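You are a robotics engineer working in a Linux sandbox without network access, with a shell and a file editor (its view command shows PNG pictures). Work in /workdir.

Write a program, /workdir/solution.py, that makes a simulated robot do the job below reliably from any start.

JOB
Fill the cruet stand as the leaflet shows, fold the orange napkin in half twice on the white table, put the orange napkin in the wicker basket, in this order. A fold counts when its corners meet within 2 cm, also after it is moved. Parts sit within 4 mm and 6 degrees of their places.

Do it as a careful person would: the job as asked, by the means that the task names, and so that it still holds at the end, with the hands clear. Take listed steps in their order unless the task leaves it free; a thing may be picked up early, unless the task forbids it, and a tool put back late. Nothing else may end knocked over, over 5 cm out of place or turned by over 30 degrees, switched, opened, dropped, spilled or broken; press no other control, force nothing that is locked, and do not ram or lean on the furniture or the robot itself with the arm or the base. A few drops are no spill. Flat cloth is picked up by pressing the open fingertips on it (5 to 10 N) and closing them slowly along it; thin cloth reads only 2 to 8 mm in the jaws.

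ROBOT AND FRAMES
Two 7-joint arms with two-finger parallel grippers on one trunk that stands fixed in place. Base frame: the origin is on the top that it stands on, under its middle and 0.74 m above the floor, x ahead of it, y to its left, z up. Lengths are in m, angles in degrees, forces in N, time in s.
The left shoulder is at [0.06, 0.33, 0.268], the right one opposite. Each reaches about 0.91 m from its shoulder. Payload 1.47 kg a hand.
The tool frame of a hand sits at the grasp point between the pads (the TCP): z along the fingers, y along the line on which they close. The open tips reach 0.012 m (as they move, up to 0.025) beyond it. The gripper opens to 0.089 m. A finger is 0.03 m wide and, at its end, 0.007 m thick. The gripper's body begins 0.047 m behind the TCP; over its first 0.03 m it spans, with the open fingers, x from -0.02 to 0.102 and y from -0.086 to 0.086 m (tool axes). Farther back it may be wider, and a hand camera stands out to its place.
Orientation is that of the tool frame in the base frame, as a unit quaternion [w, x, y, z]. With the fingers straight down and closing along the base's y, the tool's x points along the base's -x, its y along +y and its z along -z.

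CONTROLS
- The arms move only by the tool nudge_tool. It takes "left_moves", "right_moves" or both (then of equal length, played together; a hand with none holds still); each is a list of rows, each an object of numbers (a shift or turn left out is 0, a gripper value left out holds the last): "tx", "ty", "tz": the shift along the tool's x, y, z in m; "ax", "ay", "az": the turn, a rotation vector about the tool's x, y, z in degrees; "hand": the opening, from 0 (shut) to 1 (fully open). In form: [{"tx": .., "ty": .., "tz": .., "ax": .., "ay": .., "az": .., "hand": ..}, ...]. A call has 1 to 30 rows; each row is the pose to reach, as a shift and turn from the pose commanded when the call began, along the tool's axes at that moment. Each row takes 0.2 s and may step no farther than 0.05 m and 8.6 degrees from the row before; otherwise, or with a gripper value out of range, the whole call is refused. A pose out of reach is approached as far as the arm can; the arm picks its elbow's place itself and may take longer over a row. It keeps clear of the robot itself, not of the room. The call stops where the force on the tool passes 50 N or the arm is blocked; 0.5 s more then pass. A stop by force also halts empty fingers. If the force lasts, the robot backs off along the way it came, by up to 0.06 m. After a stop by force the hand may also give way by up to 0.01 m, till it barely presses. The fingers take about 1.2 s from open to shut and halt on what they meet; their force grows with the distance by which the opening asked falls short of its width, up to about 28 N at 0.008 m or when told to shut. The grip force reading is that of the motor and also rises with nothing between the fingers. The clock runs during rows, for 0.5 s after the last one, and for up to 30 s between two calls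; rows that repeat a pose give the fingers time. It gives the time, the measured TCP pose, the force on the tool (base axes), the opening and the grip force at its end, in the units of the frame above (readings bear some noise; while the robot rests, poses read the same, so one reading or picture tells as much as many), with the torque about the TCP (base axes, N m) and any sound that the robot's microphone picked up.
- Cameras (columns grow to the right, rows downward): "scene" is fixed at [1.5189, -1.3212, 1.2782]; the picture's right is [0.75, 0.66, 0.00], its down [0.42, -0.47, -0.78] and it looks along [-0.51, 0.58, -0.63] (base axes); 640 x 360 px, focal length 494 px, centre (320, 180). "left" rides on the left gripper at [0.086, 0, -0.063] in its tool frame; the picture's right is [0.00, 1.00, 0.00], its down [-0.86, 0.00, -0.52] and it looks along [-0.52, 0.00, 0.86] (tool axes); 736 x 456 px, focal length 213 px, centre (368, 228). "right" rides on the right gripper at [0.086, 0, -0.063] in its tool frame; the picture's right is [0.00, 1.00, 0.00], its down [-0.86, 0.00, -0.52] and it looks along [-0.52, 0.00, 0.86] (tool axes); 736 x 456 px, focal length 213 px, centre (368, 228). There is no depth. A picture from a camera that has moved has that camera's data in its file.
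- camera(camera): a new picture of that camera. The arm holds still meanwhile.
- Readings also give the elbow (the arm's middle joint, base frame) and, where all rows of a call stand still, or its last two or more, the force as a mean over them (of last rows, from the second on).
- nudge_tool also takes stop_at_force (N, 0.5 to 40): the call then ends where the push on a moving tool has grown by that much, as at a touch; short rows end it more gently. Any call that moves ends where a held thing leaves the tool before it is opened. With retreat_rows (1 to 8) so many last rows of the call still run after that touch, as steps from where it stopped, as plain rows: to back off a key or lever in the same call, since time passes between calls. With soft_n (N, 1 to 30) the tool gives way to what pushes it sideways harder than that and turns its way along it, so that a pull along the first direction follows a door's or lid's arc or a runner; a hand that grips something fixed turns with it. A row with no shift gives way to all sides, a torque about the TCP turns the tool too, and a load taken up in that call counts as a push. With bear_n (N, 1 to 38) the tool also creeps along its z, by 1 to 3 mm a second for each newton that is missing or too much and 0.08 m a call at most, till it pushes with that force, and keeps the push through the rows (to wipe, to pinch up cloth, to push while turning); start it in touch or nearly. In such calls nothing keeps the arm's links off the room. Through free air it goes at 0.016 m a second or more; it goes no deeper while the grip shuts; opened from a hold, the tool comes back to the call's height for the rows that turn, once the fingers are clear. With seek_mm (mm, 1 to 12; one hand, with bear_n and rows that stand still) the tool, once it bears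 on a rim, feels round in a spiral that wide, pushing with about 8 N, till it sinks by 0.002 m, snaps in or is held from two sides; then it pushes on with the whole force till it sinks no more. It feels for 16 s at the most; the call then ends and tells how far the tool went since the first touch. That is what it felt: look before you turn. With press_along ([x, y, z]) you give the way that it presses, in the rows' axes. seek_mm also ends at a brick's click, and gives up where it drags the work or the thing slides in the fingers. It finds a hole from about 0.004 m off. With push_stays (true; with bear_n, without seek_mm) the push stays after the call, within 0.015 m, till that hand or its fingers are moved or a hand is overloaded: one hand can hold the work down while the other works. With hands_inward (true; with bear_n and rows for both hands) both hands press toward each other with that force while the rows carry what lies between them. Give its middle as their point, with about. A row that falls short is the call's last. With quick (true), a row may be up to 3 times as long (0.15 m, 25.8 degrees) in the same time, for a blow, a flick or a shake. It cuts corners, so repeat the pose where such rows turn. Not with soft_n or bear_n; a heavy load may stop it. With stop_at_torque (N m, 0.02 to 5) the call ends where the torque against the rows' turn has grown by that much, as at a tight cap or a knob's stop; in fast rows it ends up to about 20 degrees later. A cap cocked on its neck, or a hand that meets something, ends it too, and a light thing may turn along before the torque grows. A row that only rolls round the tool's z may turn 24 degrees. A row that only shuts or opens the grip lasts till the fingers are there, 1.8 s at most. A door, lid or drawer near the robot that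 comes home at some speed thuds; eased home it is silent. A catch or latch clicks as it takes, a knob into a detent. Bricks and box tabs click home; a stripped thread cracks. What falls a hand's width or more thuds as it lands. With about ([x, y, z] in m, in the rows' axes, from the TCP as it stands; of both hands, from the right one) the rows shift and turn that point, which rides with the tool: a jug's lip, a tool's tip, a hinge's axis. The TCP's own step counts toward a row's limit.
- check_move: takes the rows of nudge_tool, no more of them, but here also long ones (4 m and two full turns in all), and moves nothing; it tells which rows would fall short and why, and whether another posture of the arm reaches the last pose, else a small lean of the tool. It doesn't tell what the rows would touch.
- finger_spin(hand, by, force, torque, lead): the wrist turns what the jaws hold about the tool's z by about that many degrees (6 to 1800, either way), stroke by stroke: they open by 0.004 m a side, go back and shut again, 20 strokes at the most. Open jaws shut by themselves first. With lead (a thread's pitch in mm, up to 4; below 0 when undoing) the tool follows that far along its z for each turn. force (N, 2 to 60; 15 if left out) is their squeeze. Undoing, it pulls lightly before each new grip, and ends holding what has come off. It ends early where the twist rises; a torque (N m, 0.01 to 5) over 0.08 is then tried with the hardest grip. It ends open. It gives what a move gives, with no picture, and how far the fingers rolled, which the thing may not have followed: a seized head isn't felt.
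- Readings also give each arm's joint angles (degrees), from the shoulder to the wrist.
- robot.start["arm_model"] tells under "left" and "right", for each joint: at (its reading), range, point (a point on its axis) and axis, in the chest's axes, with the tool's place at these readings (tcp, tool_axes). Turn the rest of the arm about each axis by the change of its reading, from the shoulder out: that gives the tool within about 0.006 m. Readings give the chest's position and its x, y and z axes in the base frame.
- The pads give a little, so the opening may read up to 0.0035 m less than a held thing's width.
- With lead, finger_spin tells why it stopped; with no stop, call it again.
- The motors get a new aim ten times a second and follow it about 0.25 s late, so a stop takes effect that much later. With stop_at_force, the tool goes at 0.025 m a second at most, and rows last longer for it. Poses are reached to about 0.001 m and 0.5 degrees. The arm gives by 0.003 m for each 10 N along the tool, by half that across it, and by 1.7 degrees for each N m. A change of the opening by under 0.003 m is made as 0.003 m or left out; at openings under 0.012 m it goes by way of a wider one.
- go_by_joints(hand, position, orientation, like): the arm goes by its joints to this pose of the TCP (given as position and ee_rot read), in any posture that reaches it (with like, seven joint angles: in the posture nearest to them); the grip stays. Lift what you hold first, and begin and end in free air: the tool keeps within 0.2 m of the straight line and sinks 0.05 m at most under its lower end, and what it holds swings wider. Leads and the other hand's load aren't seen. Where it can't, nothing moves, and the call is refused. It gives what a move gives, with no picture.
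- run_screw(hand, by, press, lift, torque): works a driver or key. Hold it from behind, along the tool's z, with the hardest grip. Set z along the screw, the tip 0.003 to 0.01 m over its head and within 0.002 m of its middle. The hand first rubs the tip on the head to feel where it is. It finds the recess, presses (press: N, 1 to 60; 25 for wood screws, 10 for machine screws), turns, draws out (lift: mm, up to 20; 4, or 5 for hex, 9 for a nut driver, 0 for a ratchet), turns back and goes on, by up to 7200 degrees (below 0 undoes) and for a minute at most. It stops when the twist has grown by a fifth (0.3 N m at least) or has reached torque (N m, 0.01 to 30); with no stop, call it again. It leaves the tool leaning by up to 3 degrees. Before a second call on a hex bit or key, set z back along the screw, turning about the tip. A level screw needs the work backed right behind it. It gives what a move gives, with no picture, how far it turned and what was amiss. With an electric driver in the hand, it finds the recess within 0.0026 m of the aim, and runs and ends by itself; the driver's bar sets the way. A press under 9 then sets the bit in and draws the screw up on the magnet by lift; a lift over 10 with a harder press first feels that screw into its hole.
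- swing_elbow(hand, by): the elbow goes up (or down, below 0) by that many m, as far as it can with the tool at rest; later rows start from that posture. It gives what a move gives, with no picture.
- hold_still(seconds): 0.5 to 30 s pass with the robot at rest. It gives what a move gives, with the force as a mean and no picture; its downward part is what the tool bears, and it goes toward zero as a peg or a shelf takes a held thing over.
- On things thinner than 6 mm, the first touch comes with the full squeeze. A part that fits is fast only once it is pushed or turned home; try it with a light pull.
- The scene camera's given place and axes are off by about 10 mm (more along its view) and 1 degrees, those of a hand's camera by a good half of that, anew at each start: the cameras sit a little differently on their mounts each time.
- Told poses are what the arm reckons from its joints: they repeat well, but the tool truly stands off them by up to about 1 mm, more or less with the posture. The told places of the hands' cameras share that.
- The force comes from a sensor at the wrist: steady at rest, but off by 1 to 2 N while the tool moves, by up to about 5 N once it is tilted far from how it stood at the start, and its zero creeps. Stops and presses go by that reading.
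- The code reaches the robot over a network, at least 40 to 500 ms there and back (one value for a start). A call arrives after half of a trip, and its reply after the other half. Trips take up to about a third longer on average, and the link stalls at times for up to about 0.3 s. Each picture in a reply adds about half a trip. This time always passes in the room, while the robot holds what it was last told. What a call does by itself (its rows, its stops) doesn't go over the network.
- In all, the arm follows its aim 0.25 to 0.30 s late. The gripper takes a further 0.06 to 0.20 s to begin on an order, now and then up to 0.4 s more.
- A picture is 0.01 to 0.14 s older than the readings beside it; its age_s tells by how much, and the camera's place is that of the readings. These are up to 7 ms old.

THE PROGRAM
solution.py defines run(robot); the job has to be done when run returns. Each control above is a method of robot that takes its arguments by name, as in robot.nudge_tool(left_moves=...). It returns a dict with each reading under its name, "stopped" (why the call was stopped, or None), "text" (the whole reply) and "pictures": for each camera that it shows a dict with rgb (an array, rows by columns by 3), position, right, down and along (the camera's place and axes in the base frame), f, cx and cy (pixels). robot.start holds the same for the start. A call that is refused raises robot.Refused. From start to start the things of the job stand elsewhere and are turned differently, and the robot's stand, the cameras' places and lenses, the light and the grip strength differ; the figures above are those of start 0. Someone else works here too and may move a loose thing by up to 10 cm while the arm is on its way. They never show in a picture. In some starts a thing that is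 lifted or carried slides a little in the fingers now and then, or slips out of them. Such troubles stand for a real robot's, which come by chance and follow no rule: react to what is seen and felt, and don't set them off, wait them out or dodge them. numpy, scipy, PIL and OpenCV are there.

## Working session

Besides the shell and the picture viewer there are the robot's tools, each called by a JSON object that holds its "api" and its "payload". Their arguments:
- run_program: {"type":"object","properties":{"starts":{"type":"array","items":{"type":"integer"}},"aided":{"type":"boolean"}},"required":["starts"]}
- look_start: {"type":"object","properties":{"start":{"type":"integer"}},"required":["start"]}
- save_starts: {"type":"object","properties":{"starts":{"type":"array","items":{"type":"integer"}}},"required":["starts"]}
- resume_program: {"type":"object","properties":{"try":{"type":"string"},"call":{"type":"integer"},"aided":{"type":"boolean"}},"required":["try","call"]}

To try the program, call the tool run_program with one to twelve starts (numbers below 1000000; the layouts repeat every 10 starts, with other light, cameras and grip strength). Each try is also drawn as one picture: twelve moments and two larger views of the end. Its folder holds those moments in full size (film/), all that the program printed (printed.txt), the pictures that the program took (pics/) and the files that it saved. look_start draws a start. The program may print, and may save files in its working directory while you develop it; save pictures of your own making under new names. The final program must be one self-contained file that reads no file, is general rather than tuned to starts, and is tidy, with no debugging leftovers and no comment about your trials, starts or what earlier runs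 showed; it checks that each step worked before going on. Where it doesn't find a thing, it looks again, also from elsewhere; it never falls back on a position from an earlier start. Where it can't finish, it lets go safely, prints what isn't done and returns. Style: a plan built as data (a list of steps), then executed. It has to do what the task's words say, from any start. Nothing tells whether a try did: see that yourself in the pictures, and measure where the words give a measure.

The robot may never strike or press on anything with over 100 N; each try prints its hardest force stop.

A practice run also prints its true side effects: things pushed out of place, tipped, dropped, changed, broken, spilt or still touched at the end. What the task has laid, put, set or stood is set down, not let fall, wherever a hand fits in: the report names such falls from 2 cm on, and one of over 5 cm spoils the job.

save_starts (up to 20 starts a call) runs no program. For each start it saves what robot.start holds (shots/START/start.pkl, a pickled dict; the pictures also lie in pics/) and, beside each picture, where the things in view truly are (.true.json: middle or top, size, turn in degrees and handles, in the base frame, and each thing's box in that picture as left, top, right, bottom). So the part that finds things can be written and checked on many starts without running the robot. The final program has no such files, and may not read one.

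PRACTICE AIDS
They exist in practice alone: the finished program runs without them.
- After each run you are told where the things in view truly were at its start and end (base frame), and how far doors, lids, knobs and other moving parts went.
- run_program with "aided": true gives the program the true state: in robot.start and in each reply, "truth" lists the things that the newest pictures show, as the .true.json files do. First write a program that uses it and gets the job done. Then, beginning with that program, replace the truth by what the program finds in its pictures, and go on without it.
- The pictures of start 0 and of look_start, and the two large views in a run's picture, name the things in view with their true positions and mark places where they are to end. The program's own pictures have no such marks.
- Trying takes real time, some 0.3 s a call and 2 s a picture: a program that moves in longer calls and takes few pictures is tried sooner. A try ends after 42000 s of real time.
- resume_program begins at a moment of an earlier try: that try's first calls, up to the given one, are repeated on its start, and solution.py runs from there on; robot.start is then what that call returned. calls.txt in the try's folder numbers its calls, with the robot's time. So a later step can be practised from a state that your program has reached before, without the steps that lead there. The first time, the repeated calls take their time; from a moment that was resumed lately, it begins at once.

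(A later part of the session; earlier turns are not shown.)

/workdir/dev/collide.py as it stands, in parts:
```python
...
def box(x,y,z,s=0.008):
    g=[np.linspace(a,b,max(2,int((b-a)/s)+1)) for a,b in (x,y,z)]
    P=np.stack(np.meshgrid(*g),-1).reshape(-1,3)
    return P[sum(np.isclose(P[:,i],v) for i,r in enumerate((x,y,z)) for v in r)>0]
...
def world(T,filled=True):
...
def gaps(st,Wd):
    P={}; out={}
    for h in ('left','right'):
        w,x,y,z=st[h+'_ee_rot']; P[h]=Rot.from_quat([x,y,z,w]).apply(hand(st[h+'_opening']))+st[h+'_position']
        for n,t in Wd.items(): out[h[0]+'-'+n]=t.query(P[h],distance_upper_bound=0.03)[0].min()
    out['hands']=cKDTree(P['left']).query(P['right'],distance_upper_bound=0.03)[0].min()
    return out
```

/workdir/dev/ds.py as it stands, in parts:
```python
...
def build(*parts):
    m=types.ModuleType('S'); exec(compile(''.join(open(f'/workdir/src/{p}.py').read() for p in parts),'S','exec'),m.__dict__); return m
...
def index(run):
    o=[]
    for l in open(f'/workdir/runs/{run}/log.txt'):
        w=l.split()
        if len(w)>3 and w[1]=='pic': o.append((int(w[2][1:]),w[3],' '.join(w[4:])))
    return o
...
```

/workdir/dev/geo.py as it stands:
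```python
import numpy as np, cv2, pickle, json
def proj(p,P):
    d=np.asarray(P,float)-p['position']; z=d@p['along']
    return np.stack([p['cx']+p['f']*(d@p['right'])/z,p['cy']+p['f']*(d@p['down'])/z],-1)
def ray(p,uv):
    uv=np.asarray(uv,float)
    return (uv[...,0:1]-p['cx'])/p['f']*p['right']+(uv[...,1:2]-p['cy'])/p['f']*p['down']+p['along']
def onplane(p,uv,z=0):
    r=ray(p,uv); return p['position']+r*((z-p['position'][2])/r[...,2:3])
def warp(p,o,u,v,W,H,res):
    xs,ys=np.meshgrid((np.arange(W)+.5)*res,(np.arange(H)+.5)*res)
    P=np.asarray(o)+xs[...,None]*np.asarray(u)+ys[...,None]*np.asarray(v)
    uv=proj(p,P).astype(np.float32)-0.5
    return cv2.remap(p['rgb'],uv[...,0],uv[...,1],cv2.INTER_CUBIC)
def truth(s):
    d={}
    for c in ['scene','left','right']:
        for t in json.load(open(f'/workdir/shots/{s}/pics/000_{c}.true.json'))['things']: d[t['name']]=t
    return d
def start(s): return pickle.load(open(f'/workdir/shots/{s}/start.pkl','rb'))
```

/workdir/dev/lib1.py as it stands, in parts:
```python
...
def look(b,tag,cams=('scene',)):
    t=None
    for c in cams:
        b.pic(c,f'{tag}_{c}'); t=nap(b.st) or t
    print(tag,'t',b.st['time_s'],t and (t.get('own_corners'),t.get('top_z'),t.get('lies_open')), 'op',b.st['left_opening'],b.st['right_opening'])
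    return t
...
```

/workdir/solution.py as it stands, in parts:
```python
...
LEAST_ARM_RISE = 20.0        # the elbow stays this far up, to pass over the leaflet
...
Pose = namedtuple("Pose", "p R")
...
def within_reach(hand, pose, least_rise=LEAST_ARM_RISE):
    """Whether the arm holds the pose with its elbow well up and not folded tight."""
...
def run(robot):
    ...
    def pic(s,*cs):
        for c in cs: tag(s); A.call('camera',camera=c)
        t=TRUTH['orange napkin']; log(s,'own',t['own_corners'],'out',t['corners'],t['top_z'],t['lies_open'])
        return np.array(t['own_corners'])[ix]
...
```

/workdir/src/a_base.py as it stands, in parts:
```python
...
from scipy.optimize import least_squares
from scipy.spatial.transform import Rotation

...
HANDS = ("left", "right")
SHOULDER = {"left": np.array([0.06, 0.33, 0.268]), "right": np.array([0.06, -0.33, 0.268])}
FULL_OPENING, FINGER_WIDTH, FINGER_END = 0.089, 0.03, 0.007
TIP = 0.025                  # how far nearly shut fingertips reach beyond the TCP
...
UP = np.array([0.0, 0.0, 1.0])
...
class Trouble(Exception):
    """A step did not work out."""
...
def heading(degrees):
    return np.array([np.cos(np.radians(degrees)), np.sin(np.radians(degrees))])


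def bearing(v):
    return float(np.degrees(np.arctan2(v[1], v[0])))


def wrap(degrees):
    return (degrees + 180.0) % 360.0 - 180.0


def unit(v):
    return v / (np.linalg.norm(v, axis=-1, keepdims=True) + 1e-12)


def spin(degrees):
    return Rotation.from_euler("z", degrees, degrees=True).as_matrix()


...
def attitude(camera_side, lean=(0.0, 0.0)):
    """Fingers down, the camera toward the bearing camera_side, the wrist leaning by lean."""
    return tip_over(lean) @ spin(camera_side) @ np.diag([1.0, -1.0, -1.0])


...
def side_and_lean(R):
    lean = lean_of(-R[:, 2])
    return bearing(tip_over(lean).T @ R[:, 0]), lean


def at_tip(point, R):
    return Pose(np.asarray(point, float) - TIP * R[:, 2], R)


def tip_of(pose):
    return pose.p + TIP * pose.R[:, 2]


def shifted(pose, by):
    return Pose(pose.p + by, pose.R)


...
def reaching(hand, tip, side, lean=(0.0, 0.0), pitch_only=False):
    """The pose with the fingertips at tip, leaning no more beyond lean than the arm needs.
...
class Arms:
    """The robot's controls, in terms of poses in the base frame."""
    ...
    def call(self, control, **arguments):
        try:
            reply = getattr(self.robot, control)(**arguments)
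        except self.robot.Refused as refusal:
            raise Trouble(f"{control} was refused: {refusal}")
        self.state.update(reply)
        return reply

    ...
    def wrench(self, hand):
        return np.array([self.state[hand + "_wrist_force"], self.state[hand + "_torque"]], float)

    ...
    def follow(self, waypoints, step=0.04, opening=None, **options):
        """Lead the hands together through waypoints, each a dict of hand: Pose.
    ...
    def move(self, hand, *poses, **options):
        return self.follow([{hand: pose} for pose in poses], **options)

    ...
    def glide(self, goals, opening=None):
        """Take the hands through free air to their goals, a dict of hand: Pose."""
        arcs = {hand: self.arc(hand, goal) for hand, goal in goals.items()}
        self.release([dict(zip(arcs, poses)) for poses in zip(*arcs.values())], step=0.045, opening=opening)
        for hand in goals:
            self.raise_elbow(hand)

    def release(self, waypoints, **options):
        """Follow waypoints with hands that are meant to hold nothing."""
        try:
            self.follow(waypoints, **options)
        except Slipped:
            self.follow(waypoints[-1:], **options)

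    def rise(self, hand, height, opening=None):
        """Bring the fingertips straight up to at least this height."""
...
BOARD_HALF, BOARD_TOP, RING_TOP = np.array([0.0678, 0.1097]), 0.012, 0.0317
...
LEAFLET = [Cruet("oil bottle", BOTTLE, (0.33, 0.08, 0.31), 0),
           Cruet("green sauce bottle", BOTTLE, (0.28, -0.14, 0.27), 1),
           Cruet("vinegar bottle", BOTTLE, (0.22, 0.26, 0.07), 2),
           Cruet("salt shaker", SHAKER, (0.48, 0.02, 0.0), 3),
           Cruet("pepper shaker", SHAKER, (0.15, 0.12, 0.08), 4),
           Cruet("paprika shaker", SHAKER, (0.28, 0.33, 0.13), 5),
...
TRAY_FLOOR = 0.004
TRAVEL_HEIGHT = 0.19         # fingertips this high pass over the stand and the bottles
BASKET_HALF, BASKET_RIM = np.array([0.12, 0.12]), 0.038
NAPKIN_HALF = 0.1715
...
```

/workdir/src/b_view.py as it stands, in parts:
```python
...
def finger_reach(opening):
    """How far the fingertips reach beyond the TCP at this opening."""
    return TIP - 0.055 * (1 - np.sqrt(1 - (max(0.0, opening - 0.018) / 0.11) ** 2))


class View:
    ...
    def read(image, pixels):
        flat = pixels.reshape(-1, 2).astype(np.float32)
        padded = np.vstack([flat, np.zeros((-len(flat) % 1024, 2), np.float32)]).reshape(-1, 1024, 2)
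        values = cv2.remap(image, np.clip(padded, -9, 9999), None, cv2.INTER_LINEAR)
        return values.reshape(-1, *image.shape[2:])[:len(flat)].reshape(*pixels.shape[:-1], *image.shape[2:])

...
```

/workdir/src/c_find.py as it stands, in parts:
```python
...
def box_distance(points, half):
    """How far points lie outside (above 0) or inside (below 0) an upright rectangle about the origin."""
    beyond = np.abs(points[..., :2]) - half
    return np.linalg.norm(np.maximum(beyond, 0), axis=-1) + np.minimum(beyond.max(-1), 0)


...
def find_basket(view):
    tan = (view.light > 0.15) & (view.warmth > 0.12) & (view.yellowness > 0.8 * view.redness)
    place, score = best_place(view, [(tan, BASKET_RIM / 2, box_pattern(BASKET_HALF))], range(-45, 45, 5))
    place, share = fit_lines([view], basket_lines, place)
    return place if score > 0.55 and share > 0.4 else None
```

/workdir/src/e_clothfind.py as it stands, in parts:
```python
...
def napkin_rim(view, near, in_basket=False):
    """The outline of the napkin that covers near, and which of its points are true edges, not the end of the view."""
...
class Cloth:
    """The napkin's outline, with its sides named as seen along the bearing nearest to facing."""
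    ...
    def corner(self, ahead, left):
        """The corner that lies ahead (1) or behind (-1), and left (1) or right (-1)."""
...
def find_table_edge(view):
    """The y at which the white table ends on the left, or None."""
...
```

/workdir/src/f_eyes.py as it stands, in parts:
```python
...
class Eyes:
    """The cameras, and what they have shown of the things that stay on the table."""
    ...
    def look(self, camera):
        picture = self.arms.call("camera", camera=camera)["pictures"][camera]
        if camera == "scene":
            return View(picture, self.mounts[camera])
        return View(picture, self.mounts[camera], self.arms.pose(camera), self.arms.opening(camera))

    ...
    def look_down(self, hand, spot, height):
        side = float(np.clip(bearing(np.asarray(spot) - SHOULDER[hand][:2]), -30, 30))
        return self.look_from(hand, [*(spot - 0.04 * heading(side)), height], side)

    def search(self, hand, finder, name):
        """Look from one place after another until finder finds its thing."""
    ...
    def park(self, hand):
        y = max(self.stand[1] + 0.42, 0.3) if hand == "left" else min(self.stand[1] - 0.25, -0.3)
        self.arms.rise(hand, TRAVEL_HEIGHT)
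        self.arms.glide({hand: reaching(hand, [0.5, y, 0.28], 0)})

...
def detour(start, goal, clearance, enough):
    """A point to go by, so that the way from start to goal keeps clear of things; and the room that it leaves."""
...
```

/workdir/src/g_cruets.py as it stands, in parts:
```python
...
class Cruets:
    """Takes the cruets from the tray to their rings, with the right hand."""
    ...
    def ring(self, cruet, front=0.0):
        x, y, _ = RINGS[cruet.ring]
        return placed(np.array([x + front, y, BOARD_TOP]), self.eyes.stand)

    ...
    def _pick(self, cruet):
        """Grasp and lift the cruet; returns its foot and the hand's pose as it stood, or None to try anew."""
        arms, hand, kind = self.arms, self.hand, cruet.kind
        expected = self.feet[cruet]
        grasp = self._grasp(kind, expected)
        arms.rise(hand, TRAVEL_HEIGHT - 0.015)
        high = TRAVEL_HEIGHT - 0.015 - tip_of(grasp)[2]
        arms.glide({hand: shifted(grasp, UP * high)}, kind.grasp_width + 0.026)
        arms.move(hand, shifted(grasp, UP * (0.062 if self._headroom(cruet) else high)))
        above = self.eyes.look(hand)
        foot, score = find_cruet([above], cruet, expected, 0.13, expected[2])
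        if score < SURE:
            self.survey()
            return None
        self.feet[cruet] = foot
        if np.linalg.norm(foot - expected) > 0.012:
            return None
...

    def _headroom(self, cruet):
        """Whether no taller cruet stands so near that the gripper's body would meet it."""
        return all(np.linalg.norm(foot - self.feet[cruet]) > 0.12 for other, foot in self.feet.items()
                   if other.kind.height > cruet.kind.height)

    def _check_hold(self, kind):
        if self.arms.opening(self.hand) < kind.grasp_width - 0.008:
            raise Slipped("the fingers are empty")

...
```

```bash
cd /workdir; python - <<'E'
s=open('src/g_cruets.py').read()
s=s.replace("(0.062 if self._headroom(cruet) else high)","0.062")
a=s.index("    def _headroom"); b=s.index("    def _check_hold"); s=s[:a]+s[b:]
s=s.replace('''        if arms.move(hand, shifted(grasp, UP * 0.05), shifted(grasp, UP * 0.04)) or \\
                arms.move(hand, grasp, step=0.01, stop_at_force=5):
''','''        if arms.move(hand, shifted(grasp, UP * 0.05), grasp, step=0.01, stop_at_force=5):
''')
open('src/g_cruets.py','w').write(s)
E
cat > src/h_fingers.py <<'E'


# ------------------------------------------------------------------ handling cloth

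# A pinch sets one finger on the cloth (depth in from the hem) and the other on the table (outside it).
# The hand is rolled till the load on the two, from -1 (all on the inner) to 1 (all on the outer), lies
# within balance. The outer finger then sweeps the hem up against the inner one, pressing with bear.
Pinch = namedtuple("Pinch", "depth outside thickness dig bear balance follow reads")
SINGLE_HEM = Pinch(0.045, 0.007, 0.001, 0.0, 6, (-0.35, 0.35), 1.0, (0.0012, 0.006))
DOUBLE_HEM = Pinch(0.044, 0.008, 0.0013, 0.001, 6, (-0.55, 0.45), 1.0, (0.003, 0.008))
WHOLE_FOLD = Pinch(0.075, 0.0135, 0.0005, 0.0, 8, (-0.6, -0.2), 0.7, (0.003, 0.03))


class Fingers:
    """Slides, pinches and lays cloth."""

    def __init__(self, arms):
        self.arms = arms

    def slide(self, hand, places):
        """Press on the cloth and lead it through places, each its middle's x, y and the hand's side."""
        def over(place, height):
            return at_tip(np.r_[place[:2], height], attitude(place[2]))

        arms = self.arms
        arms.glide({hand: reaching(hand, np.r_[places[0][:2], 0.16], places[0][2])}, 0.07)
        arms.move(hand, over(places[0], 0.06), over(places[0], 0.025))
        arms.move(hand, over(places[0], 0.0), step=0.008)
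        arms.call("nudge_tool", **{hand + "_moves": [{}] * 4}, bear_n=5)
        for here, there in zip(places, places[1:]):
            height = tip_of(arms.pose(hand))[2]
            count = max(1, int(abs(there[2] - here[2]) / 4))
            arms.move(hand, *[over(here + (there - here) * k / count, height) for k in range(1, count + 1)],
                      step=0.02, bear_n=5)
        arms.rise(hand, 0.12)

    def poise(self, pinch, hems, inward, side):
        """Bring the hands over their places at the hems; returns their poses as a function of height."""
        opening = pinch.depth + pinch.outside
        middles = {hand: hem + inward * (pinch.depth - opening / 2) for hand, hem in hems.items()}
        roll = -inward * np.degrees(np.arctan(pinch.thickness / (opening + FINGER_END)))

        def at(height):
            return {hand: reaching(hand, np.r_[middle, height], side, roll, True) for hand, middle in middles.items()}

        if max(np.linalg.norm(self.arms.pose(hand).p[:2] - middles[hand]) for hand in hems) > 0.04 or \
                max(abs(wrap(side_and_lean(self.arms.pose(hand).R)[0] - side)) for hand in hems) > 20:
            self.arms.glide({hand: reaching(hand, np.r_[middle, TRAVEL_HEIGHT], side)
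                             for hand, middle in middles.items()}, opening)
        self.arms.follow([at(0.06)], step=0.03, opening=opening)
        return at

    def pinch(self, pinch, at, inward):
        """Take up the hems; returns whether each hand holds as much cloth as it should."""
        arms, opening, hands = self.arms, pinch.depth + pinch.outside, list(at(0.03))
        arms.follow([at(0.032)], step=0.03)
        if any(abs(arms.opening(hand) - opening) > 0.002 for hand in hands):
            arms.grip(hands, opening)
        arms.follow([at(0.008 + pinch.thickness + finger_reach(opening) - TIP)], step=0.008)
        self._level(pinch, hands, inward)
        arms.call("nudge_tool", **{hand + "_moves": self._sweep(pinch, hand, inward) for hand in hands},
                  bear_n=pinch.bear)
        ease = [{"tz": -rise, "hand": 0.0} for rise in (0.002, 0.004, 0.005, 0.005, 0.006, 0.006)]
        arms.call("nudge_tool", **{hand + "_moves": ease for hand in hands})
        return all(pinch.reads[0] <= arms.opening(hand) <= pinch.reads[1] for hand in hands)

    def _level(self, pinch, hands, inward):
        arms, opening = self.arms, pinch.depth + pinch.outside
        unloaded = {hand: arms.wrench(hand) for hand in hands}
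        rolls = dict.fromkeys(hands, 0.0)
        for attempt in range(10):
            moves = {hand + "_moves": [{"ax": rolls[hand]}] * (4 if attempt else 6) for hand in hands}
            arms.call("nudge_tool", **moves, bear_n=pinch.bear, push_stays=True)
            for hand in hands:
                R = arms.pose(hand).R
                force, torque = arms.wrench(hand) - unloaded[hand]
                torque -= np.cross(R[:, 2] * finger_reach(opening), force)
                sense = np.sign(R[:2, 1] @ inward)
                balance = sense * (torque @ R[:, 0]) / max(force[2], 2) / (opening / 2 + 0.003)
                good = balance <= pinch.balance[1] and (balance >= pinch.balance[0] or attempt >= 5)
                error = np.clip(balance - np.mean(pinch.balance), -1, 1)
                rolls[hand] = 0.0 if good else float(sense * error * 0.035 / (opening + FINGER_END))
            if not any(rolls.values()):
                return

    def _sweep(self, pinch, hand, inward):
        """Rows that shut the hand while its inner fingertip stays put and the outer one stays on the table."""
        R, start = self.arms.pose(hand).R, self.arms.opening(hand)
        sense = np.sign(R[:2, 1] @ inward)
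        drop = max(0.0, np.tan(np.radians(-inward @ side_and_lean(R)[1]))) * (
            pinch.depth + pinch.outside + FINGER_END)

        def fingertip(opening):
            return np.array([0, sense * opening / 2, pinch.follow * finger_reach(opening)])

        def dig(opening):
            return pinch.dig * np.clip((start - 0.01 - opening) / 0.015, 0, 1)

        def slope(opening):
            return np.degrees(np.arctan((drop + dig(opening)) / (opening + FINGER_END)))

        rows = []
        for opening in np.linspace(start, 0, max(5, int(start / 0.005)) + 1)[1:]:
            roll = -sense * (slope(max(opening, 0.02)) - slope(start))
            x, y, z = fingertip(start) - Rotation.from_euler("x", roll, degrees=True).apply(fingertip(opening))
            rows.append({"tx": x, "ty": y, "tz": z - dig(opening), "ax": roll,
                         "hand": max(opening, 0.014) / FULL_OPENING if opening else 0.0})
        return rows + rows[-1:] * 3

    def spread(self, hands, forward, opening):
        """Open the hands so that the rear finger stays put and the other one pushes the hem forward."""
        moves = {}
        for hand in hands:
            R, rows = self.arms.pose(hand).R, []
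            for width in np.linspace(0.004, opening, 6)[1:]:
                x, y, z = R.T @ np.r_[forward * width / 2, abs(R[2, 1]) * width / 2]
                rows.append({"tx": x, "ty": y, "tz": z, "hand": max(width, 0.014) / FULL_OPENING})
            moves[hand + "_moves"] = rows + rows[-1:] * 2
        self.arms.call("nudge_tool", **moves)

    def stroke(self, hands, way, rise=0.03):
        """Move the hands level by way, then up."""
        poses = {hand: self.arms.pose(hand) for hand in hands}
        self.arms.release([{hand: shifted(pose, np.r_[way, z]) for hand, pose in poses.items()} for z in (0, rise)],
                          step=0.008)

    def lay_over(self, ends, forward, side, height, short, stroke, slack=0.0):
        """Lift the pinched hems and lay them over, so that they come to lie at ends."""
        arms = self.arms
        starts = {hand: tip_of(arms.pose(hand))[:2] for hand in ends}
        inward = {"left": heading(side) * -slack, "right": heading(side) * slack}

        def at(places, ahead, z):
            return {hand: reaching(hand, np.r_[place + forward * ahead + inward[hand], z], side)
                    for hand, place in places.items()}

        arms.follow([at(starts, 0, 0.04)], step=0.008)
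        arms.follow([at(starts, 0.015, 0.08), at(starts, 0.06, 0.14)], step=0.02)
        arms.follow([at(ends, -back, back - 0.033) for back in (0.16, 0.12, 0.085)], step=0.02)
        last = {hand: shifted(pose, np.r_[-forward * (short + 0.02), 0])
                for hand, pose in at(ends, 0.02, height).items()}
        arms.follow([at(ends, -0.06, 0.03), last], step=0.01)
        self.spread(ends, forward, 0.03)
        self.stroke(ends, forward * stroke)
        arms.release([at(ends, -0.08, 0.17)], step=0.03)
E
cat > src/i_napkin.py <<'E'


# ------------------------------------------------------------------ the napkin

INSET = 0.065                # how far from its corners the napkin is taken for the first fold


def rectangle(half, place):
    """Points round the edge of a rectangle."""
    along, edge = np.linspace(-1, 1, 13), np.ones(13)
    points = np.vstack([np.c_[along, edge], np.c_[along, -edge], np.c_[edge, along], np.c_[-edge, along]])
    return points * half @ spin(place[2])[:2, :2].T + place[:2]


def room_for(half, place, obstacles):
    """How far a rectangle at place keeps from the points obstacles."""
    return box_distance((obstacles - place[:2]) @ spin(place[2])[:2, :2], half).min()


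class Napkin:
    """Folds the napkin and puts it away; the left hand does all but the first fold alone."""

    hand = "left"

    def __init__(self, arms, eyes):
        self.arms, self.eyes, self.fingers = arms, eyes, Fingers(arms)
        self.middle, self.facing = None, 0.0

    def see(self, height=0.22):
        """Look down on the napkin; returns it as a Cloth."""
        eyes = self.eyes
        for attempt in range(5):
            if self.middle is None:
                self.middle = eyes.search(self.hand, spot_napkin, "napkin")
            view = eyes.look_down(self.hand, self.middle, min(0.33, height + 0.03 * attempt))
            rim, true_edge = napkin_rim(view, self.middle)
            if rim is None:
                self.middle = None
                continue
            cloth = Cloth(rim, self.facing)
            self.middle, self.facing = cloth.middle, cloth.turn
            eyes.table_edge = eyes.table_edge or find_table_edge(view)
            if true_edge.all():
                return cloth
        raise Trouble("the napkin does not show as a whole")

    def see_basket(self):
        eyes = self.eyes
        for _ in range(3):
            if eyes.basket is not None:
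                spot = eyes.basket[:2] + [-0.05, 0.08]
                eyes.basket = find_basket(eyes.look_down(self.hand, spot, 0.24))
                if eyes.basket is not None:
                    return eyes.basket
            eyes.basket = eyes.search(self.hand, find_basket, "basket")
        raise Trouble("the basket does not show clearly")

    def obstacles(self):
        eyes = self.eyes
        return np.vstack([rectangle(BASKET_HALF, eyes.basket), rectangle(BOARD_HALF, eyes.stand),
                          SHOULDER["left"][:2] + 0.07 * np.array([heading(a) for a in range(0, 360, 15)]),
                          np.c_[np.linspace(0, 0.9, 60), np.full(60, eyes.table_edge + 0.005)]])

    def bring(self, cloth, goal, height=0.22):
        """Slide the napkin to goal (its middle's x, y and its turn); returns it as it then lies."""
        obstacles = self.obstacles()
        for _ in range(4):
            start = np.r_[cloth.middle, cloth.turn]
            if np.linalg.norm((goal - start) * [1, 1, 0.003]) < 0.012:
                return cloth
            via, _ = detour(start, goal, lambda place: room_for(cloth.size / 2, place, obstacles), 0.03)
            offset = [0, 0, -10 - (start[2] + goal[2]) / 2]
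            self.fingers.slide(self.hand, [start + offset, via + offset, goal + offset])
            self.middle, self.facing = goal[:2], goal[2]
            cloth = self.see(height)
        raise Trouble("the napkin does not slide to where it is needed")

    def take(self, pinch, cloth, hems, inward, side):
        """Pinch up the hems, if the napkin still lies as cloth; returns whether they are held."""
        fingers = self.fingers
        at = fingers.poise(pinch, hems, inward, side)
        rim, true_edge = napkin_rim(self.eyes.look(self.hand), cloth.middle)
        near = [] if rim is None else rim[true_edge & (np.linalg.norm(rim - hems[self.hand], axis=1) < 0.1)]
        if len(near) < 30 or np.percentile(KDTree(cloth.rim).query(near)[0], 70) > 0.01:
            return False
        if fingers.pinch(pinch, at, inward):
            return True
        fingers.spread(hems, -inward, 0.03)
        fingers.stroke(hems, -inward * 0.025)
        return False

    def _bench(self):
        """The place for the first fold: clear of things, and within easy reach of both hands."""
        eyes, left, right = self.eyes, SHOULDER["left"][:2], SHOULDER["right"][:2]
        half = np.full(2, NAPKIN_HALF)
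        basket, stand = rectangle(BASKET_HALF, eyes.basket), rectangle(BOARD_HALF, eyes.stand)
        best = None
        for place in map(np.array, itertools.product(
                np.arange(0.35, 0.5, 0.005), np.arange(eyes.table_edge - 0.4, eyes.table_edge - 0.2, 0.005),
                range(-35, 1, 5))):
            h = NAPKIN_HALF
            left_grip, right_grip, right_end, *outermost = place[:2] + np.array([
                (0.019 - h, h - INSET), (0.019 - h, INSET - h), (h + 0.02, INSET - h),
                (0.019 - h, h - INSET + 0.11), (h, h - INSET + 0.11), (-h, h + 0.01)]) @ spin(place[2])[:2, :2].T
            room = room_for(half, place, basket)
            slack = [room - 0.024, room_for(half, place, stand) - 0.03, room_for(half, place, left[None]) - 0.11,
                     eyes.table_edge - 0.025 - max(y for _, y in outermost), np.linalg.norm(right_grip - left) - 0.16,
                     np.linalg.norm(np.vstack([basket, stand]) - right_end, axis=1).min() - 0.042]
            stretch = np.linalg.norm(right_end - right)
            cost = (100 * np.maximum(np.negative(slack), 0).sum() + 2 * max(0, 0.035 - room)
                    + 10 * max(0, 0.255 - np.linalg.norm(left_grip - left))
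                    + 4 * max(0, 0.13 - abs(right_grip[0] - left[0])) * (right_grip[1] > left[1] - 0.04)
                    + max(stretch, 0.62) + 5 * max(0, stretch - 0.76)
                    + 1.5 * max(np.linalg.norm(right_grip - right), 0.69)
                    + 0.02 * np.linalg.norm(place[:2] - self.middle) + 0.0003 * abs(place[2]))
            if best is None or cost < best[0]:
                best = cost, place
        return best[1]

    def fold_once(self):
        """Lay the near hem over onto the far one, with both hands."""
        arms, eyes = self.arms, self.eyes
        eyes.park("right")
        self.see_basket()
        for _ in range(4):
            cloth = self.see(0.28)
            if eyes.table_edge is None:
                eyes.table_edge = eyes.search(self.hand, find_table_edge, "table's edge")
            cloth = self.bring(cloth, self._bench(), 0.26)
            near_right, near_left, far_right, far_left = (cloth.corner(a, b) for a in (-1, 1) for b in (-1, 1))
            side = bearing(near_left - near_right + far_left - far_right)
            forward, across = heading(side - 90), heading(side)
            hems = {"left": near_left - INSET * across, "right": near_right + INSET * across}
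            far = {"left": far_left + (far_right - far_left) * INSET / (2 * NAPKIN_HALF) - 0.004 * forward,
                   "right": far_right + (far_left - far_right) * INSET / (2 * NAPKIN_HALF) + 0.002 * forward}
            if arms.pose("right").p[1] < -0.25:
                arms.glide({"right": reaching("right", [0.5, -0.2, 0.31], 90)})
            if self.take(SINGLE_HEM, cloth, hems, forward, side):
                break
            self._clear_right_hand()
        else:
            raise Trouble("the napkin's hem could not be picked up")
        grips = {hand: tip_of(arms.pose(hand))[:2] for hand in HANDS}
        ends = {hand: grips[hand] + forward * ((far[hand] - grips[hand]) @ forward) - 0.012 * across
                for hand in HANDS}
        self.fingers.lay_over(ends, forward, side, 0.006, 0.036, 0.036, slack=0.004)
        self._clear_right_hand()
        self.middle = self.middle + forward * NAPKIN_HALF / 2
        self._check_size(self.see(), (NAPKIN_HALF, 2 * NAPKIN_HALF))

    def _clear_right_hand(self):
        self.arms.rise("right", 0.24)
        self.eyes.park("right")

    def _check_size(self, cloth, size):
        self.cloth = cloth
        if np.abs(cloth.size - size - 0.008).max() > 0.025:
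            raise Trouble("the folded napkin measures %.0f by %.0f cm" % tuple(100 * cloth.size))

    def fold_again(self):
        """Lay the left end over onto the right one."""
        cloth, hand = self.cloth, self.hand
        for _ in range(4):
            cloth = self.bring(cloth, np.array([0.44, self.eyes.table_edge - 0.325, 0.0]))
            ahead = cloth.axes[:, 0]
            start, end = cloth.corner(1, 1) - 0.004 * ahead, cloth.corner(1, -1) - cloth.axes @ [0.006, -0.002]
            forward = unit(end - start)
            side = bearing(forward) + 90
            hem = start + 0.085 * unit(cloth.corner(-1, 1) - start)
            if self.take(DOUBLE_HEM, cloth, {hand: hem}, forward, side):
                break
            cloth = self.see()
        else:
            raise Trouble("the napkin's end could not be picked up")
        end = end + heading(side) * ((hem - start) @ heading(side) + 0.003)
        self.fingers.lay_over({hand: end}, forward, side, 0.008, 0.038, 0.025)
        self.middle = self.middle + forward * NAPKIN_HALF / 2
        self._check_size(self.see(0.17), (NAPKIN_HALF, NAPKIN_HALF))

    def put_in_basket(self):
        """Turn the last crease toward the basket, take the napkin by it and draw it in over the rim."""
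        arms, hand, cloth = self.arms, self.hand, self.cloth
        for _ in range(4):
            basket = self.see_basket()
            forward = heading(basket[2] - 90)
            cloth = self.bring(self.see(0.17), np.r_[basket[:2] - 0.265 * forward, basket[2] + 180], 0.17)
            side = basket[2]
            offset = -0.045 * heading(side)
            along = (cloth.rim - cloth.middle - offset) @ spin(side)[:2, :2]
            hem = cloth.middle + offset - forward * along[np.abs(along[:, 0]) < 0.03, 1].min()
            if self.take(WHOLE_FOLD, cloth, {hand: hem}, -forward, side):
                break
        else:
            raise Trouble("the folded napkin could not be picked up")
        grip = tip_of(arms.pose(hand))[:2]
        end = basket[:2] + forward * (0.097 - WHOLE_FOLD.depth) + offset

        def at(place, ahead, height):
            return reaching(hand, np.r_[place + forward * ahead, height], side)

        arms.move(hand, at(grip, 0, 0.04), step=0.008)
        arms.move(hand, at(grip, 0.01, 0.075), at(grip, 0.09, 0.075), at(end, -0.06, 0.075), step=0.012)
        arms.move(hand, at(end, -0.02, 0.045), at(end, 0, 0.018), step=0.01)
        self.fingers.spread([hand], forward, 0.036)
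        rim, _ = napkin_rim(self.eyes.look_down(hand, basket[:2], 0.2), basket[:2], in_basket=True)
        if rim is None or box_distance((rim - basket[:2]) @ spin(basket[2])[:2, :2], BASKET_HALF).max() > 0.005:
            raise Trouble("the napkin does not lie inside the basket")
E
cat > src/j_plan.py <<'E'


# ------------------------------------------------------------------ the plan

Step = namedtuple("Step", "what action arguments", defaults=[()])


def make_plan(arms):
    eyes = Eyes(arms)
    cruets, napkin = Cruets(arms, eyes), Napkin(arms, eyes)
    return [Step("find the cruet stand", eyes.calibrate),
            Step("find the cruets", cruets.survey),
            *[Step(f"put the {cruet.name} in its ring", cruets.put_in_stand, (cruet,)) for cruet in LEAFLET],
            Step("fold the napkin in half", napkin.fold_once),
            Step("fold the napkin in half again", napkin.fold_again),
            Step("put the napkin in the basket", napkin.put_in_basket)]


def let_go(arms):
    """Set down whatever the hands still hold, and lift them clear."""
    for hand in HANDS:
        try:
            if arms.state[hand + "_finger_force"] > 8:
                now = arms.pose(hand)
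                arms.move(hand, shifted(now, -UP * max(0.0, tip_of(now)[2] - 0.01)), step=0.01, stop_at_force=3)
                arms.grip([hand], arms.opening(hand) + 0.02)
            arms.rise(hand, TRAVEL_HEIGHT)
        except Trouble as trouble:
            print(f"The {hand} hand could not be taken clear: {trouble}")


def run(robot):
    arms = Arms(robot)
    plan = make_plan(arms)
    for number, step in enumerate(plan):
        try:
            step.action(*step.arguments)
        except Trouble as trouble:
            print(f"Could not {step.what}: {trouble}")
            print("Not done: " + "; ".join(later.what for later in plan[number:]))
            break
    else:
        print("The stand is filled, and the napkin lies folded in the basket.")
    let_go(arms)
E
sed -i 's/^from scipy.spatial.transform import Rotation/from scipy.spatial import KDTree\nfrom scipy.spatial.transform import Rotation/' src/a_base.py
cat dev/mock.py; sed -n 1,40p dev/collide.py
```

```text
import sys, os; sys.path.insert(0,'/workdir/dev'); sys.path.insert(0,'/workdir')
from geo import *
from scipy.spatial.transform import Rotation as Rot
class Mock:
    class Refused(Exception): pass
    def __init__(s,k):
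        s.start=start(k); s.start['truth']=list(truth(k).values()); s.st={a:b for a,b in s.start.items() if a not in('pictures','truth')}; s.st['stopped']=None; s.st['text']=''
    def nudge_tool(s,left_moves=None,right_moves=None,**kw):
        for h,rows in (('left',left_moves),('right',right_moves)):
            if not rows: continue
            assert len(rows)<=30
            w,x,y,z=s.st[h+'_ee_rot']; R=Rot.from_quat([x,y,z,w]); p=np.array(s.st[h+'_position']); lt=np.zeros(3); lr=Rot.identity()
            for r in rows:
                t=np.array([r.get(k,0) for k in('tx','ty','tz')]); q=Rot.from_rotvec([r.get(k,0) for k in('ax','ay','az')],degrees=True)
                assert np.linalg.norm(t-lt)<=0.05 and np.degrees((lr.inv()*q).magnitude())<=8.6,(t,lt); lt,lr=t,q
                if 'hand' in r: assert 0<=r['hand']<=1; s.st[h+'_opening']=max(0.002,r['hand']*0.089)
            s.st[h+'_position']=(p+R.apply(t)).round(4).tolist(); x,y,z,w=(R*q).as_quat(); s.st[h+'_ee_rot']=[w,x,y,z]; s.st['time_s']+=0.2*len(rows)+0.5
            import solution as S; P=np.array(s.st[h+'_position']); sd=S.side_and_lean((R*q).as_matrix())[0]; s.st[h+'_joint angles']=s.st[h+'_joint angles'][:6]+[S.wrap(sd-S.bearing(P-S.SHOULDER[h]))*(1 if h=='left' else -1)]
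        return dict(s.st)
    def camera(s,camera): return {'pictures':{camera:s.start['pictures'][camera]},'truth':s.start['truth']}
    def swing_elbow(s,**k): return dict(s.st)
    def hold_still(s,**k): return dict(s.st)
if __name__=='__main__':
    os.makedirs('/tmp/mock',exist_ok=True); os.chdir('/tmp/mock')
    import solution
    if len(sys.argv)>2: solution.within_reach=lambda *a,**k: True
    solution.run(Mock(int(sys.argv[1])))
import numpy as np
from scipy.spatial.transform import Rotation as Rot
from scipy.spatial import cKDTree
def box(x,y,z,s=0.008):
    g=[np.linspace(a,b,max(2,int((b-a)/s)+1)) for a,b in (x,y,z)]
    P=np.stack(np.meshgrid(*g),-1).reshape(-1,3)
    return P[sum(np.isclose(P[:,i],v) for i,r in enumerate((x,y,z)) for v in r)>0]
def cyl(r,z0,z1,c=(0,0),s=0.008):
    a=np.linspace(0,2*np.pi,max(8,int(2*np.pi*r/s)),endpoint=False); z=np.linspace(z0,z1,max(2,int(abs(z1-z0)/s)+1))
    return np.array([(c[0]+r*np.cos(t),c[1]+r*np.sin(t),h) for t in a for h in z])
BODY=np.vstack([box((-.056,0),(-.03,.03),(-.122,-.087)),box((.075,.11),(-.024,.024),(-.09,-.047)),box((0,.08),(-.02,.02),(-.11,-.08)),cyl(.04,-.25,-.08)])
def hand(o):
    e=0.025-0.055*(1-np.sqrt(1-(max(0,o-0.018)/0.11)**2)); w=0.052+0.38*o; P=[BODY]
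    for g in (1,-1):
        P+=[box((-.015,.015),sorted((g*o/2,g*(o/2+.008))),(e-.03,e)),box((-.015,.015),sorted((g*o/2,g*(o/2+.018))),(e-.06,e-.03)),box((-.02,.02),sorted((g*.02,g*w)),(-.085,-.047))]
    return np.vstack(P)
def world(T,filled=True):
    ty=T['white table']['top'][1]; s=T['cruet stand']; B=T['wicker basket inside']; O={}
    R=Rot.from_euler('z',s['yaw']-90,degrees=True); c=np.r_[s['centre'][:2],0]; st=[box((-.068,.068),(-.11,.11),(0.011,0.012)),box((-.065,-.061),(-.036,.036),(0,.163))]
    for k in (-1,0,1): st+=[cyl(r,a,b,(-.0236,.072*k)) for r,a,b in ((.0225,.012,.074),(.016,.075,.086),(.0105,.086,.12),(.003,.12,.14))]
    for k in (-1.5,-.5,.5,1.5): st+=[cyl(.016,.012,.078,(.0424,.056*k))]
    O['stand']=R.apply(np.vstack(st))+c
    rim=np.vstack([box((-.12,.12),sorted((g*.114,g*.12)),(0,.038),.005) for g in (1,-1)]); rim=np.vstack([rim,rim[:,[1,0,2]]])
    O['basket']=Rot.from_euler('z',B['yaw'],degrees=True).apply(rim)+np.r_[B['top'][:2],0]
    O['green']=box((0,.85),(ty+.6,ty+.7),(.1,.125)); O['base']=cyl(.07,0,.33,(.06,.33))
    return {n:cKDTree(p) for n,p in O.items()}
def gaps(st,Wd):
    P={}; out={}
    for h in ('left','right'):
        w,x,y,z=st[h+'_ee_rot']; P[h]=Rot.from_quat([x,y,z,w]).apply(hand(st[h+'_opening']))+st[h+'_position']
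        for n,t in Wd.items(): out[h[0]+'-'+n]=t.query(P[h],distance_upper_bound=0.03)[0].min()
    out['hands']=cKDTree(P['left']).query(P['right'],distance_upper_bound=0.03)[0].min()
    return out
```

```bash
cd /workdir; cat > dev/hooks2.py <<'E'


# ---- development hooks (never part of the final program)
import pickle, sys, time, json, traceback
LOG=open('log.txt','w',buffering=1)
def log(*a): print(*a,file=LOG)
TRUTH={}; NPIC=[0]; NCALL=[0]; IX=[]; OUT=[]
_SKIP={'_logged','call','follow','move','look','release','<module>','run','wrapped','look_from','<genexpr>','<listcomp>','_run','grip'}
def TAG():
    f=sys._getframe(1); n=[]
    while f and f.f_code.co_name!='run':
        if f.f_code.co_name not in _SKIP: n.append(f.f_code.co_name+(':'+f.f_locals['cruet'].name.split()[0] if f.f_code.co_name=='put_in_stand' else ''))
        f=f.f_back
    return '/'.join(n[::-1])
_call=Arms.call
def _logged(self,control,**a):
    r=_call(self,control,**a); NCALL[0]+=1
    for t in r.get('truth') or []: TRUTH[t['name']]=t
    if control=='camera':
        p=dict(r['pictures'][a['camera']]); n=f"v{NPIC[0]:03d}"; NPIC[0]+=1
        p['png']=cv2.imencode('.png',p.pop('rgb'))[1]
        pickle.dump({'pic':p,'cam':a['camera'],'tag':TAG(),'truth':r.get('truth'),'mount':EYES[0].mounts[a['camera']].copy() if EYES else None,'st':{k:v for k,v in self.state.items() if k.startswith(('left_','right_','time'))}},open(n+'.pkl','wb'))
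        log(NCALL[0],'pic',n,a['camera'],TAG())
    else:
        hs=[h for h in HANDS if h+'_moves' in a or a.get('hand')==h]
        log(NCALL[0],f"{self.state['time_s']:.1f}",TAG(),control[:5] if control[0]!='n' else '',{k:v for k,v in a.items() if 'moves' not in k} or '',*[f"{h[0].upper()}{len(a.get(h+'_moves',[]))} {self.state[h+'_position']} F{self.state[h+'_wrist_force']} M{self.state[h+'_torque']} o{self.state[h+'_opening']} g{self.state[h+'_finger_force']} J{self.state[h+'_joint angles']}" for h in hs],r['stopped'] or '',{k:v for k,v in r.items() if 'sound' in k} or '')
    return r
Arms.call=_logged
EYES=[]
def after(cls,name):
    def deco(fn):
        old=getattr(cls,name)
        def wrapped(self,*a,**k):
            try: r=old(self,*a,**k)
            except Trouble as e: log('## TROUBLE',name,e); fn(self,e,*a,**k); raise
            fn(self,r,*a,**k); return r
        setattr(cls,name,wrapped)
    return deco
_f=lambda v: '(%d,%d,%d)'%tuple(np.round(1000*v)) if len(v)>2 and abs(v[2])>0.006 else '(%d,%d)'%tuple(np.round(1000*np.asarray(v[:2])))
def say(*a): log('##',*a); OUT.append(' '.join(map(str,a)))
def tr(name): return next((t for n,t in TRUTH.items() if name in n),None)
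@after(Eyes,'__init__')
def _(s,r,*a): EYES.append(s)
@after(Eyes,'calibrate')
def _(s,r):
    t=tr('cruet stand'); log('## mounts',{k:(v*1000).round(1).tolist() for k,v in s.mounts.items()},s.stand,t and _f(s.stand[:2]-t['centre'][:2]))
@after(Cruets,'_pick')
def _(s,r,c):
    t=tr(c.name)
    if r is None or isinstance(r,Trouble): say(c.name[:5],'pick:',r)
    elif t: log('## pick',c.name,_f(r[0][:2]-t['centre'][:2]),r[0][2])
@after(Cruets,'_seat')
def _(s,r,c,hold):
    n=NCALL[0]-SEAT[0]
    if n>3: say(c.name[:5],'rim x%d'%((n-3)//4))
SEAT=[0]
@after(Cruets,'_carry')
def _(s,r,c,*a):
    SEAT[0]=NCALL[0]; t=tr('cruet stand')
    if isinstance(r,Trouble): say(c.name[:5],'carry:',r)
    elif t: log('## stand',_f(s.eyes.stand[:2]-t['centre'][:2]),round(s.eyes.stand[2]-t['yaw']+90,1),'held',_f(np.array(tr(c.name)['centre'][:2])-s.ring(c,0.06)[:2]),tr(c.name)['tilt'])
@after(Cruets,'_leave')
def _(s,r,c):
    if r is not True: say(c.name[:5],'leave:',r)
def own():
    t=tr('orange napkin')
    if not t: return None
    C=np.array(t['own_corners'])
    if not IX: IX.extend(int(np.argmax((C-C.mean(0))[:,:2]@np.array(d))) for d in [(-1,-1),(-1,1),(1,-1),(1,1)])
    return C[IX]
@after(Napkin,'see')
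def _(s,r,*a):
    n=own()
    if n is not None and not isinstance(r,Trouble): log('## see',r.middle.round(3),round(r.turn,1),r.size.round(3),[_f(r.corner(x,y)-n[np.argmin(np.linalg.norm(n[:,:2]-r.corner(x,y),axis=1)),:2]) for x in (-1,1) for y in (-1,1)],'edge',s.eyes.table_edge,'own',n.tolist())
@after(Napkin,'_bench')
def _(s,r): log('## bench',r)
@after(Fingers,'pinch')
def _(s,r,p,at,inward): say('o',*['%.1f'%(1000*s.arms.opening(h)) for h in at(0.03)],'' if r is True else 'BAD')
@after(Napkin,'fold_once')
def _(s,r):
    n=own()
    if n is not None and hasattr(s,'cloth'): say('F1 R',_f((n[0]-n[2])@spin(s.cloth.turn)),'L',_f((n[1]-n[3])@spin(s.cloth.turn)),'|')
def tell(name):
    n=own()
    if n is not None: n=n[[2,0,1,3]]; say(name,*[_f(v-n[0]) for v in n[1:]],'MAX',int(1000*max(np.linalg.norm(a-b) for a in n for b in n)),'z',int(1000*tr('orange napkin')['top_z']),'|')
@after(Napkin,'fold_again')
def _(s,r): tell('F2')
@after(Napkin,'put_in_basket')
def _(s,r): tell('BASKET')
_run=run
def run(robot):
    try: _run(robot)
    except Exception: print(traceback.format_exc()[-900:])
    print(*OUT)
E
cat > dev/build.sh <<'E'
#!/bin/sh
# build.sh [extra dev files] ; with no argument the clean program
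cd /workdir; cat src/[a-j]_*.py "$@" > solution.py; python -m py_compile solution.py
E
chmod +x dev/build.sh; dev/build.sh dev/hooks2.py
cat > dev/mock30.py <<'E'
import sys; sys.path.insert(0,'/workdir/dev')
from mock import *
import collide, io, contextlib, importlib, time
os.makedirs('/tmp/mock',exist_ok=True); os.chdir('/tmp/mock')
import solution as S
class M(Mock):
    def __init__(s,k):
        super().__init__(k); s.T={t['name']:t for t in s.start['truth']}; s.W=collide.world(s.T); s.near={}; s.calls=s.pics=0; s.st['time_s']=0
        ty=s.T['white table']['top'][1]; s.W['leaflet']=collide.cKDTree(collide.box((-.1,.1),(-.21,.21),(0,.265))*[0,1,1]+[0.25,ty-.35,0])
    def nudge_tool(s,left_moves=None,right_moves=None,**kw):
        st0=dict(s.st); n=len(left_moves or right_moves); tag=S.TAG(); s.calls+=1
        for i in sorted(set(list(range(1,n,3))+[n])):
            s.st=dict(st0); r=super().nudge_tool(left_moves and left_moves[:i],right_moves and right_moves[:i],**kw)
            for h in ('left','right'):
                if abs(s.st[h+'_joint angles'][6])>165: s.near[tag+' J7'+h]=int(s.st[h+'_joint angles'][6])
                P=S.Pose(np.array(s.st[h+'_position']),Rot.from_quat(np.roll(s.st[h+'_ee_rot'],-1)).as_matrix())
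                if (left_moves if h=='left' else right_moves):
                    k=dict(S.LEAST_ARM_RISE); S.LEAST_ARM_RISE[h]-=4
                    if not S.within_reach(h,P): s.near[tag+' reach'+h]=P.p.round(2).tolist()
                    S.LEAST_ARM_RISE.update(k)
            for name,d in collide.gaps(s.st,s.W).items():
                if d<0.012 and not ('put_in_stand' in tag and name=='r-stand'): key=tag+' '+name; s.near[key]=min(s.near.get(key,99),int(d*1000))
        if '_pick' in tag and (right_moves or [{}])[-1].get('hand')==0: s.st['right_opening']=sys._getframe(4).f_locals.get('kind',None).grasp_width if 'kind' in sys._getframe(4).f_locals else 0.025
        if 'pinch' in tag and (left_moves or [{}])[-1].get('hand')==0: s.st['left_opening']=s.st['right_opening']=0.004
        return dict(s.st)
    def camera(s,camera): s.pics+=1; return {'pictures':{camera:{'rgb':np.zeros((2,2,3),np.uint8)}}}
def patch(m):
    T=m.T; st=np.r_[T['cruet stand']['centre'][:2],T['cruet stand']['yaw']-90]; B=T['wicker basket inside']
    N={'p':np.r_[T['orange napkin']['centre'][:2],0],'h':np.array([.1715,.1715])}
    S.View=lambda *a: None; S.find_stand=lambda v: st; S.fit_lines=lambda *a,**k:(st,1); S.find_basket=lambda v: np.r_[B['top'][:2],B['yaw']-90]
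    S.find_cruet=lambda v,c,centre,reach,floor:(np.r_[next(t for n,t in T.items() if c.name in n)['centre'][:2],.004],.3)
    S.spot_napkin=lambda v:N['p'][:2]; S.find_table_edge=lambda v:T['white table']['top'][1]+.595
    def rim(v,near,in_basket=False):
        t=np.linspace(-1,1,150); e=t*0+1; P=np.vstack([np.c_[t,e],np.c_[t,-e],np.c_[e,t],np.c_[-e,t]])*N['h']@S.spin(N['p'][2])[:2,:2].T+(near if in_basket else N['p'][:2]); return P,np.ones(len(P),bool)
    S.napkin_rim=rim
    def slide(s,h,pl): O[0](s,h,pl); N['p']=N['p']+pl[-1]-pl[0]; m.near.setdefault('slides',[]).append(N['p'].round(3).tolist())
    def lay(s,ends,f,*a,**k): O[1](s,ends,f,*a,**k); N['p'][:2]+=f*.085; N['h']=np.array([.088,.1715 if len(ends)==2 else .088])
    S.Fingers.slide,S.Fingers.lay_over=slide,lay
O=S.Fingers.slide,S.Fingers.lay_over
for k in [int(a) for a in sys.argv[1:]] or range(10):
    m=M(k); patch(m); o=io.StringIO(); S.OUT.clear(); t0=time.time()
    with contextlib.redirect_stdout(o): S.run(m)
    print(k,m.calls,m.pics,int(m.st['time_s']),'%.0fs'%(time.time()-t0),o.getvalue().strip()[:700].replace('The stand is filled, and the napkin lies folded in the basket.\n','OK '),m.near)
E
python dev/mock30.py 0 3 8
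```

```text
0 198 52 375 6s OK o 4.0 4.0  o 4.0  o 4.0 {'put_in_stand:green/_pick/glide/nudge_tool reachright': [0.76, -0.35, 0.2], 'put_in_stand:pepper/_pick/glide/nudge_tool reachright': [0.77, -0.43, 0.2], 'slides': [[0.4, 0.25, -25.0], [0.44, 0.245, 0.0], [0.682, 0.27, 184.0]]}
3 198 52 378 6s OK o 4.0 4.0  o 4.0  o 4.0 {'calibrate/nudge_tool J7left': -172, 'calibrate/park/glide/nudge_tool J7left': -166, 'put_in_stand:pepper/_pick/glide/nudge_tool reachright': [0.77, -0.25, 0.2], 'put_in_stand:pepper/_pick/nudge_tool reachright': [0.77, -0.25, 0.16], 'slides': [[0.395, 0.42, -20.0], [0.44, 0.445, 0.0], [0.696, 0.391, 183.0]]}
8 198 52 375 6s OK o 4.0 4.0  o 4.0  o 4.0 {'put_in_stand:pepper/_pick/glide/nudge_tool reachright': [0.79, -0.5, 0.2], 'slides': [[0.4, 0.18, -30.0], [0.44, 0.145, 0.0], [0.651, 0.151, 190.0]], 'put_in_basket/spread/nudge_tool reachleft': [0.66, -0.15, 0.05], 'put_in_basket/look_down/rise/nudge_tool reachleft': [0.65, -0.15, 0.15]}
```

```bash
cd /workdir; python - <<'E'
s=open('src/i_napkin.py').read()
s=s.replace("+ 4 * max(0, 0.13 - abs(right_grip[0] - left[0])) * (right_grip[1] > left[1] - 0.04)","+ 8 * max(0, right_grip[1] - left[1]) * (np.linalg.norm(right_grip - left) < 0.19)")
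s=s.replace("""                     np.linalg.norm(np.vstack([basket, stand]) - right_end, axis=1).min() - 0.042]""","""                     beyond - 0.033]""")
s=s.replace("""            room = room_for(half, place, basket)
""","""            room = room_for(half, place, basket)
            beyond = np.linalg.norm(np.vstack([basket, stand]) - right_end, axis=1).min()
""")
s=s.replace("+ 2 * max(0, 0.035 - room)\n","+ 2 * max(0, 0.035 - room)\n                    + 6 * max(0, 0.044 - beyond)\n")
open('src/i_napkin.py','w').write(s)
s=open('src/g_cruets.py').read()
s=s.replace('''        arms.rise(hand, TRAVEL_HEIGHT - 0.015)
        high = TRAVEL_HEIGHT - 0.015 - tip_of(grasp)[2]
        arms.glide({hand: shifted(grasp, UP * high)}, kind.grasp_width + 0.026)
''','''        arms.rise(hand, TRAVEL_HEIGHT)
        high = reaching(hand, np.r_[expected[:2], TRAVEL_HEIGHT], *side_and_lean(grasp.R))
        arms.glide({hand: high}, kind.grasp_width + 0.026)
''')
open('src/g_cruets.py','w').write(s)
E
sed -i 's/^TRAVEL_HEIGHT = 0.19 /TRAVEL_HEIGHT = 0.18 /' src/a_base.py; dev/build.sh dev/hooks2.py; python dev/mock30.py; for s in 0 1 2 3 4 5 7 8 9; do grep -m1 -h "^route" -A0 runs/028_start$s/log.txt >/dev/null; grep -h "^sl:done own" runs/028_start$s/log.txt | python -c "
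import sys,numpy as np
l=sys.stdin.read(); C=np.array(eval(l[12:l.index(' out')]))[:,:2]; d=C[1]-C[0]; print($s,C.mean(0).round(3),round((np.degrees(np.arctan2(d[1],d[0]))+45)%90-45),end='; ')"; done
```

```text
0 197 52 374 6s OK o 4.0 4.0  o 4.0  o 4.0 {'slides': [[0.4, 0.25, -25.0], [0.44, 0.245, 0.0], [0.682, 0.27, 184.0]]}
1 197 52 376 6s OK o 4.0 4.0  o 4.0  o 4.0 {'slides': [[0.405, 0.33, -30.0], [0.44, 0.345, 0.0], [0.688, 0.352, 181.0]]}
2 197 52 374 6s OK o 4.0 4.0  o 4.0  o 4.0 {'slides': [[0.41, 0.18, -25.0], [0.44, 0.145, 0.0], [0.708, 0.148, 178.0]], 'put_in_basket/spread/nudge_tool reachleft': [0.65, -0.15, 0.05], 'put_in_basket/look_down/rise/nudge_tool reachleft': [0.65, -0.15, 0.06]}
3 197 52 377 6s OK o 4.0 4.0  o 4.0  o 4.0 {'calibrate/nudge_tool J7left': -172, 'calibrate/park/glide/nudge_tool J7left': -166, 'slides': [[0.42, 0.43, -30.0], [0.44, 0.445, 0.0], [0.696, 0.391, 183.0]], 'fold_once/take/poise/glide/nudge_tool reachright': [0.23, 0.41, 0.21]}
4 196 52 368 6s OK o 4.0 4.0  o 4.0  o 4.0 {'calibrate/nudge_tool J7left': -169, 'slides': [[0.42, 0.41, -35.0], [0.44, 0.395, 0.0], [0.676, 0.423, 185.0]], 'fold_once/take/pinch/nudge_tool r-base': 8, 'fold_once/take/pinch/_level/nudge_tool r-base': 8, 'fold_once/_clear_right_hand/rise/nudge_tool reachright': [0.43, 0.26, 0.22]}
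5 197 52 374 5s OK o 4.0 4.0  o 4.0  o 4.0 {'slides': [[0.4, 0.28, -30.0], [0.44, 0.295, 0.0], [0.669, 0.255, 188.0]], 'put_in_basket/spread/nudge_tool reachleft': [0.67, -0.05, 0.04], 'put_in_basket/look_down/rise/nudge_tool reachleft': [0.67, -0.05, 0.14]}
6 197 52 372 5s OK o 4.0 4.0  o 4.0  o 4.0 {'slides': [[0.395, 0.255, -25.0], [0.44, 0.245, 0.0], [0.684, 0.223, 182.0]], 'put_in_basket/spread/nudge_tool reachleft': [0.65, -0.08, 0.04], 'put_in_basket/look_down/rise/nudge_tool reachleft': [0.65, -0.08, 0.14]}
7 197 52 373 5s OK o 4.0 4.0  o 4.0  o 4.0 {'slides': [[0.4, 0.25, -25.0], [0.44, 0.245, 0.0], [0.703, 0.256, 178.0]]}
8 197 52 375 5s OK o 4.0 4.0  o 4.0  o 4.0 {'slides': [[0.4, 0.18, -30.0], [0.44, 0.145, 0.0], [0.651, 0.151, 190.0]], 'put_in_basket/spread/nudge_tool reachleft': [0.66, -0.15, 0.05], 'put_in_basket/look_down/rise/nudge_tool reachleft': [0.65, -0.15, 0.14]}
9 197 52 377 5s OK o 4.0 4.0  o 4.0  o 4.0 {'slides': [[0.415, 0.18, -25.0], [0.44, 0.145, 0.0], [0.715, 0.176, 178.0]], 'put_in_basket/spread/nudge_tool reachleft': [0.66, -0.13, 0.05], 'put_in_basket/look_down/rise/nudge_tool reachleft': [0.65, -0.12, 0.21]}
0 [0.4   0.256] -21; 1 [0.404 0.333] -27; 2 [0.408 0.184] -23; 3 [0.389 0.412] -9; 4 [0.419 0.405] -31; 5 [0.402 0.284] -29; 7 [0.405 0.251] -19; 8 [0.401 0.178] -28; 9 [0.412 0.184] -23; 
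```

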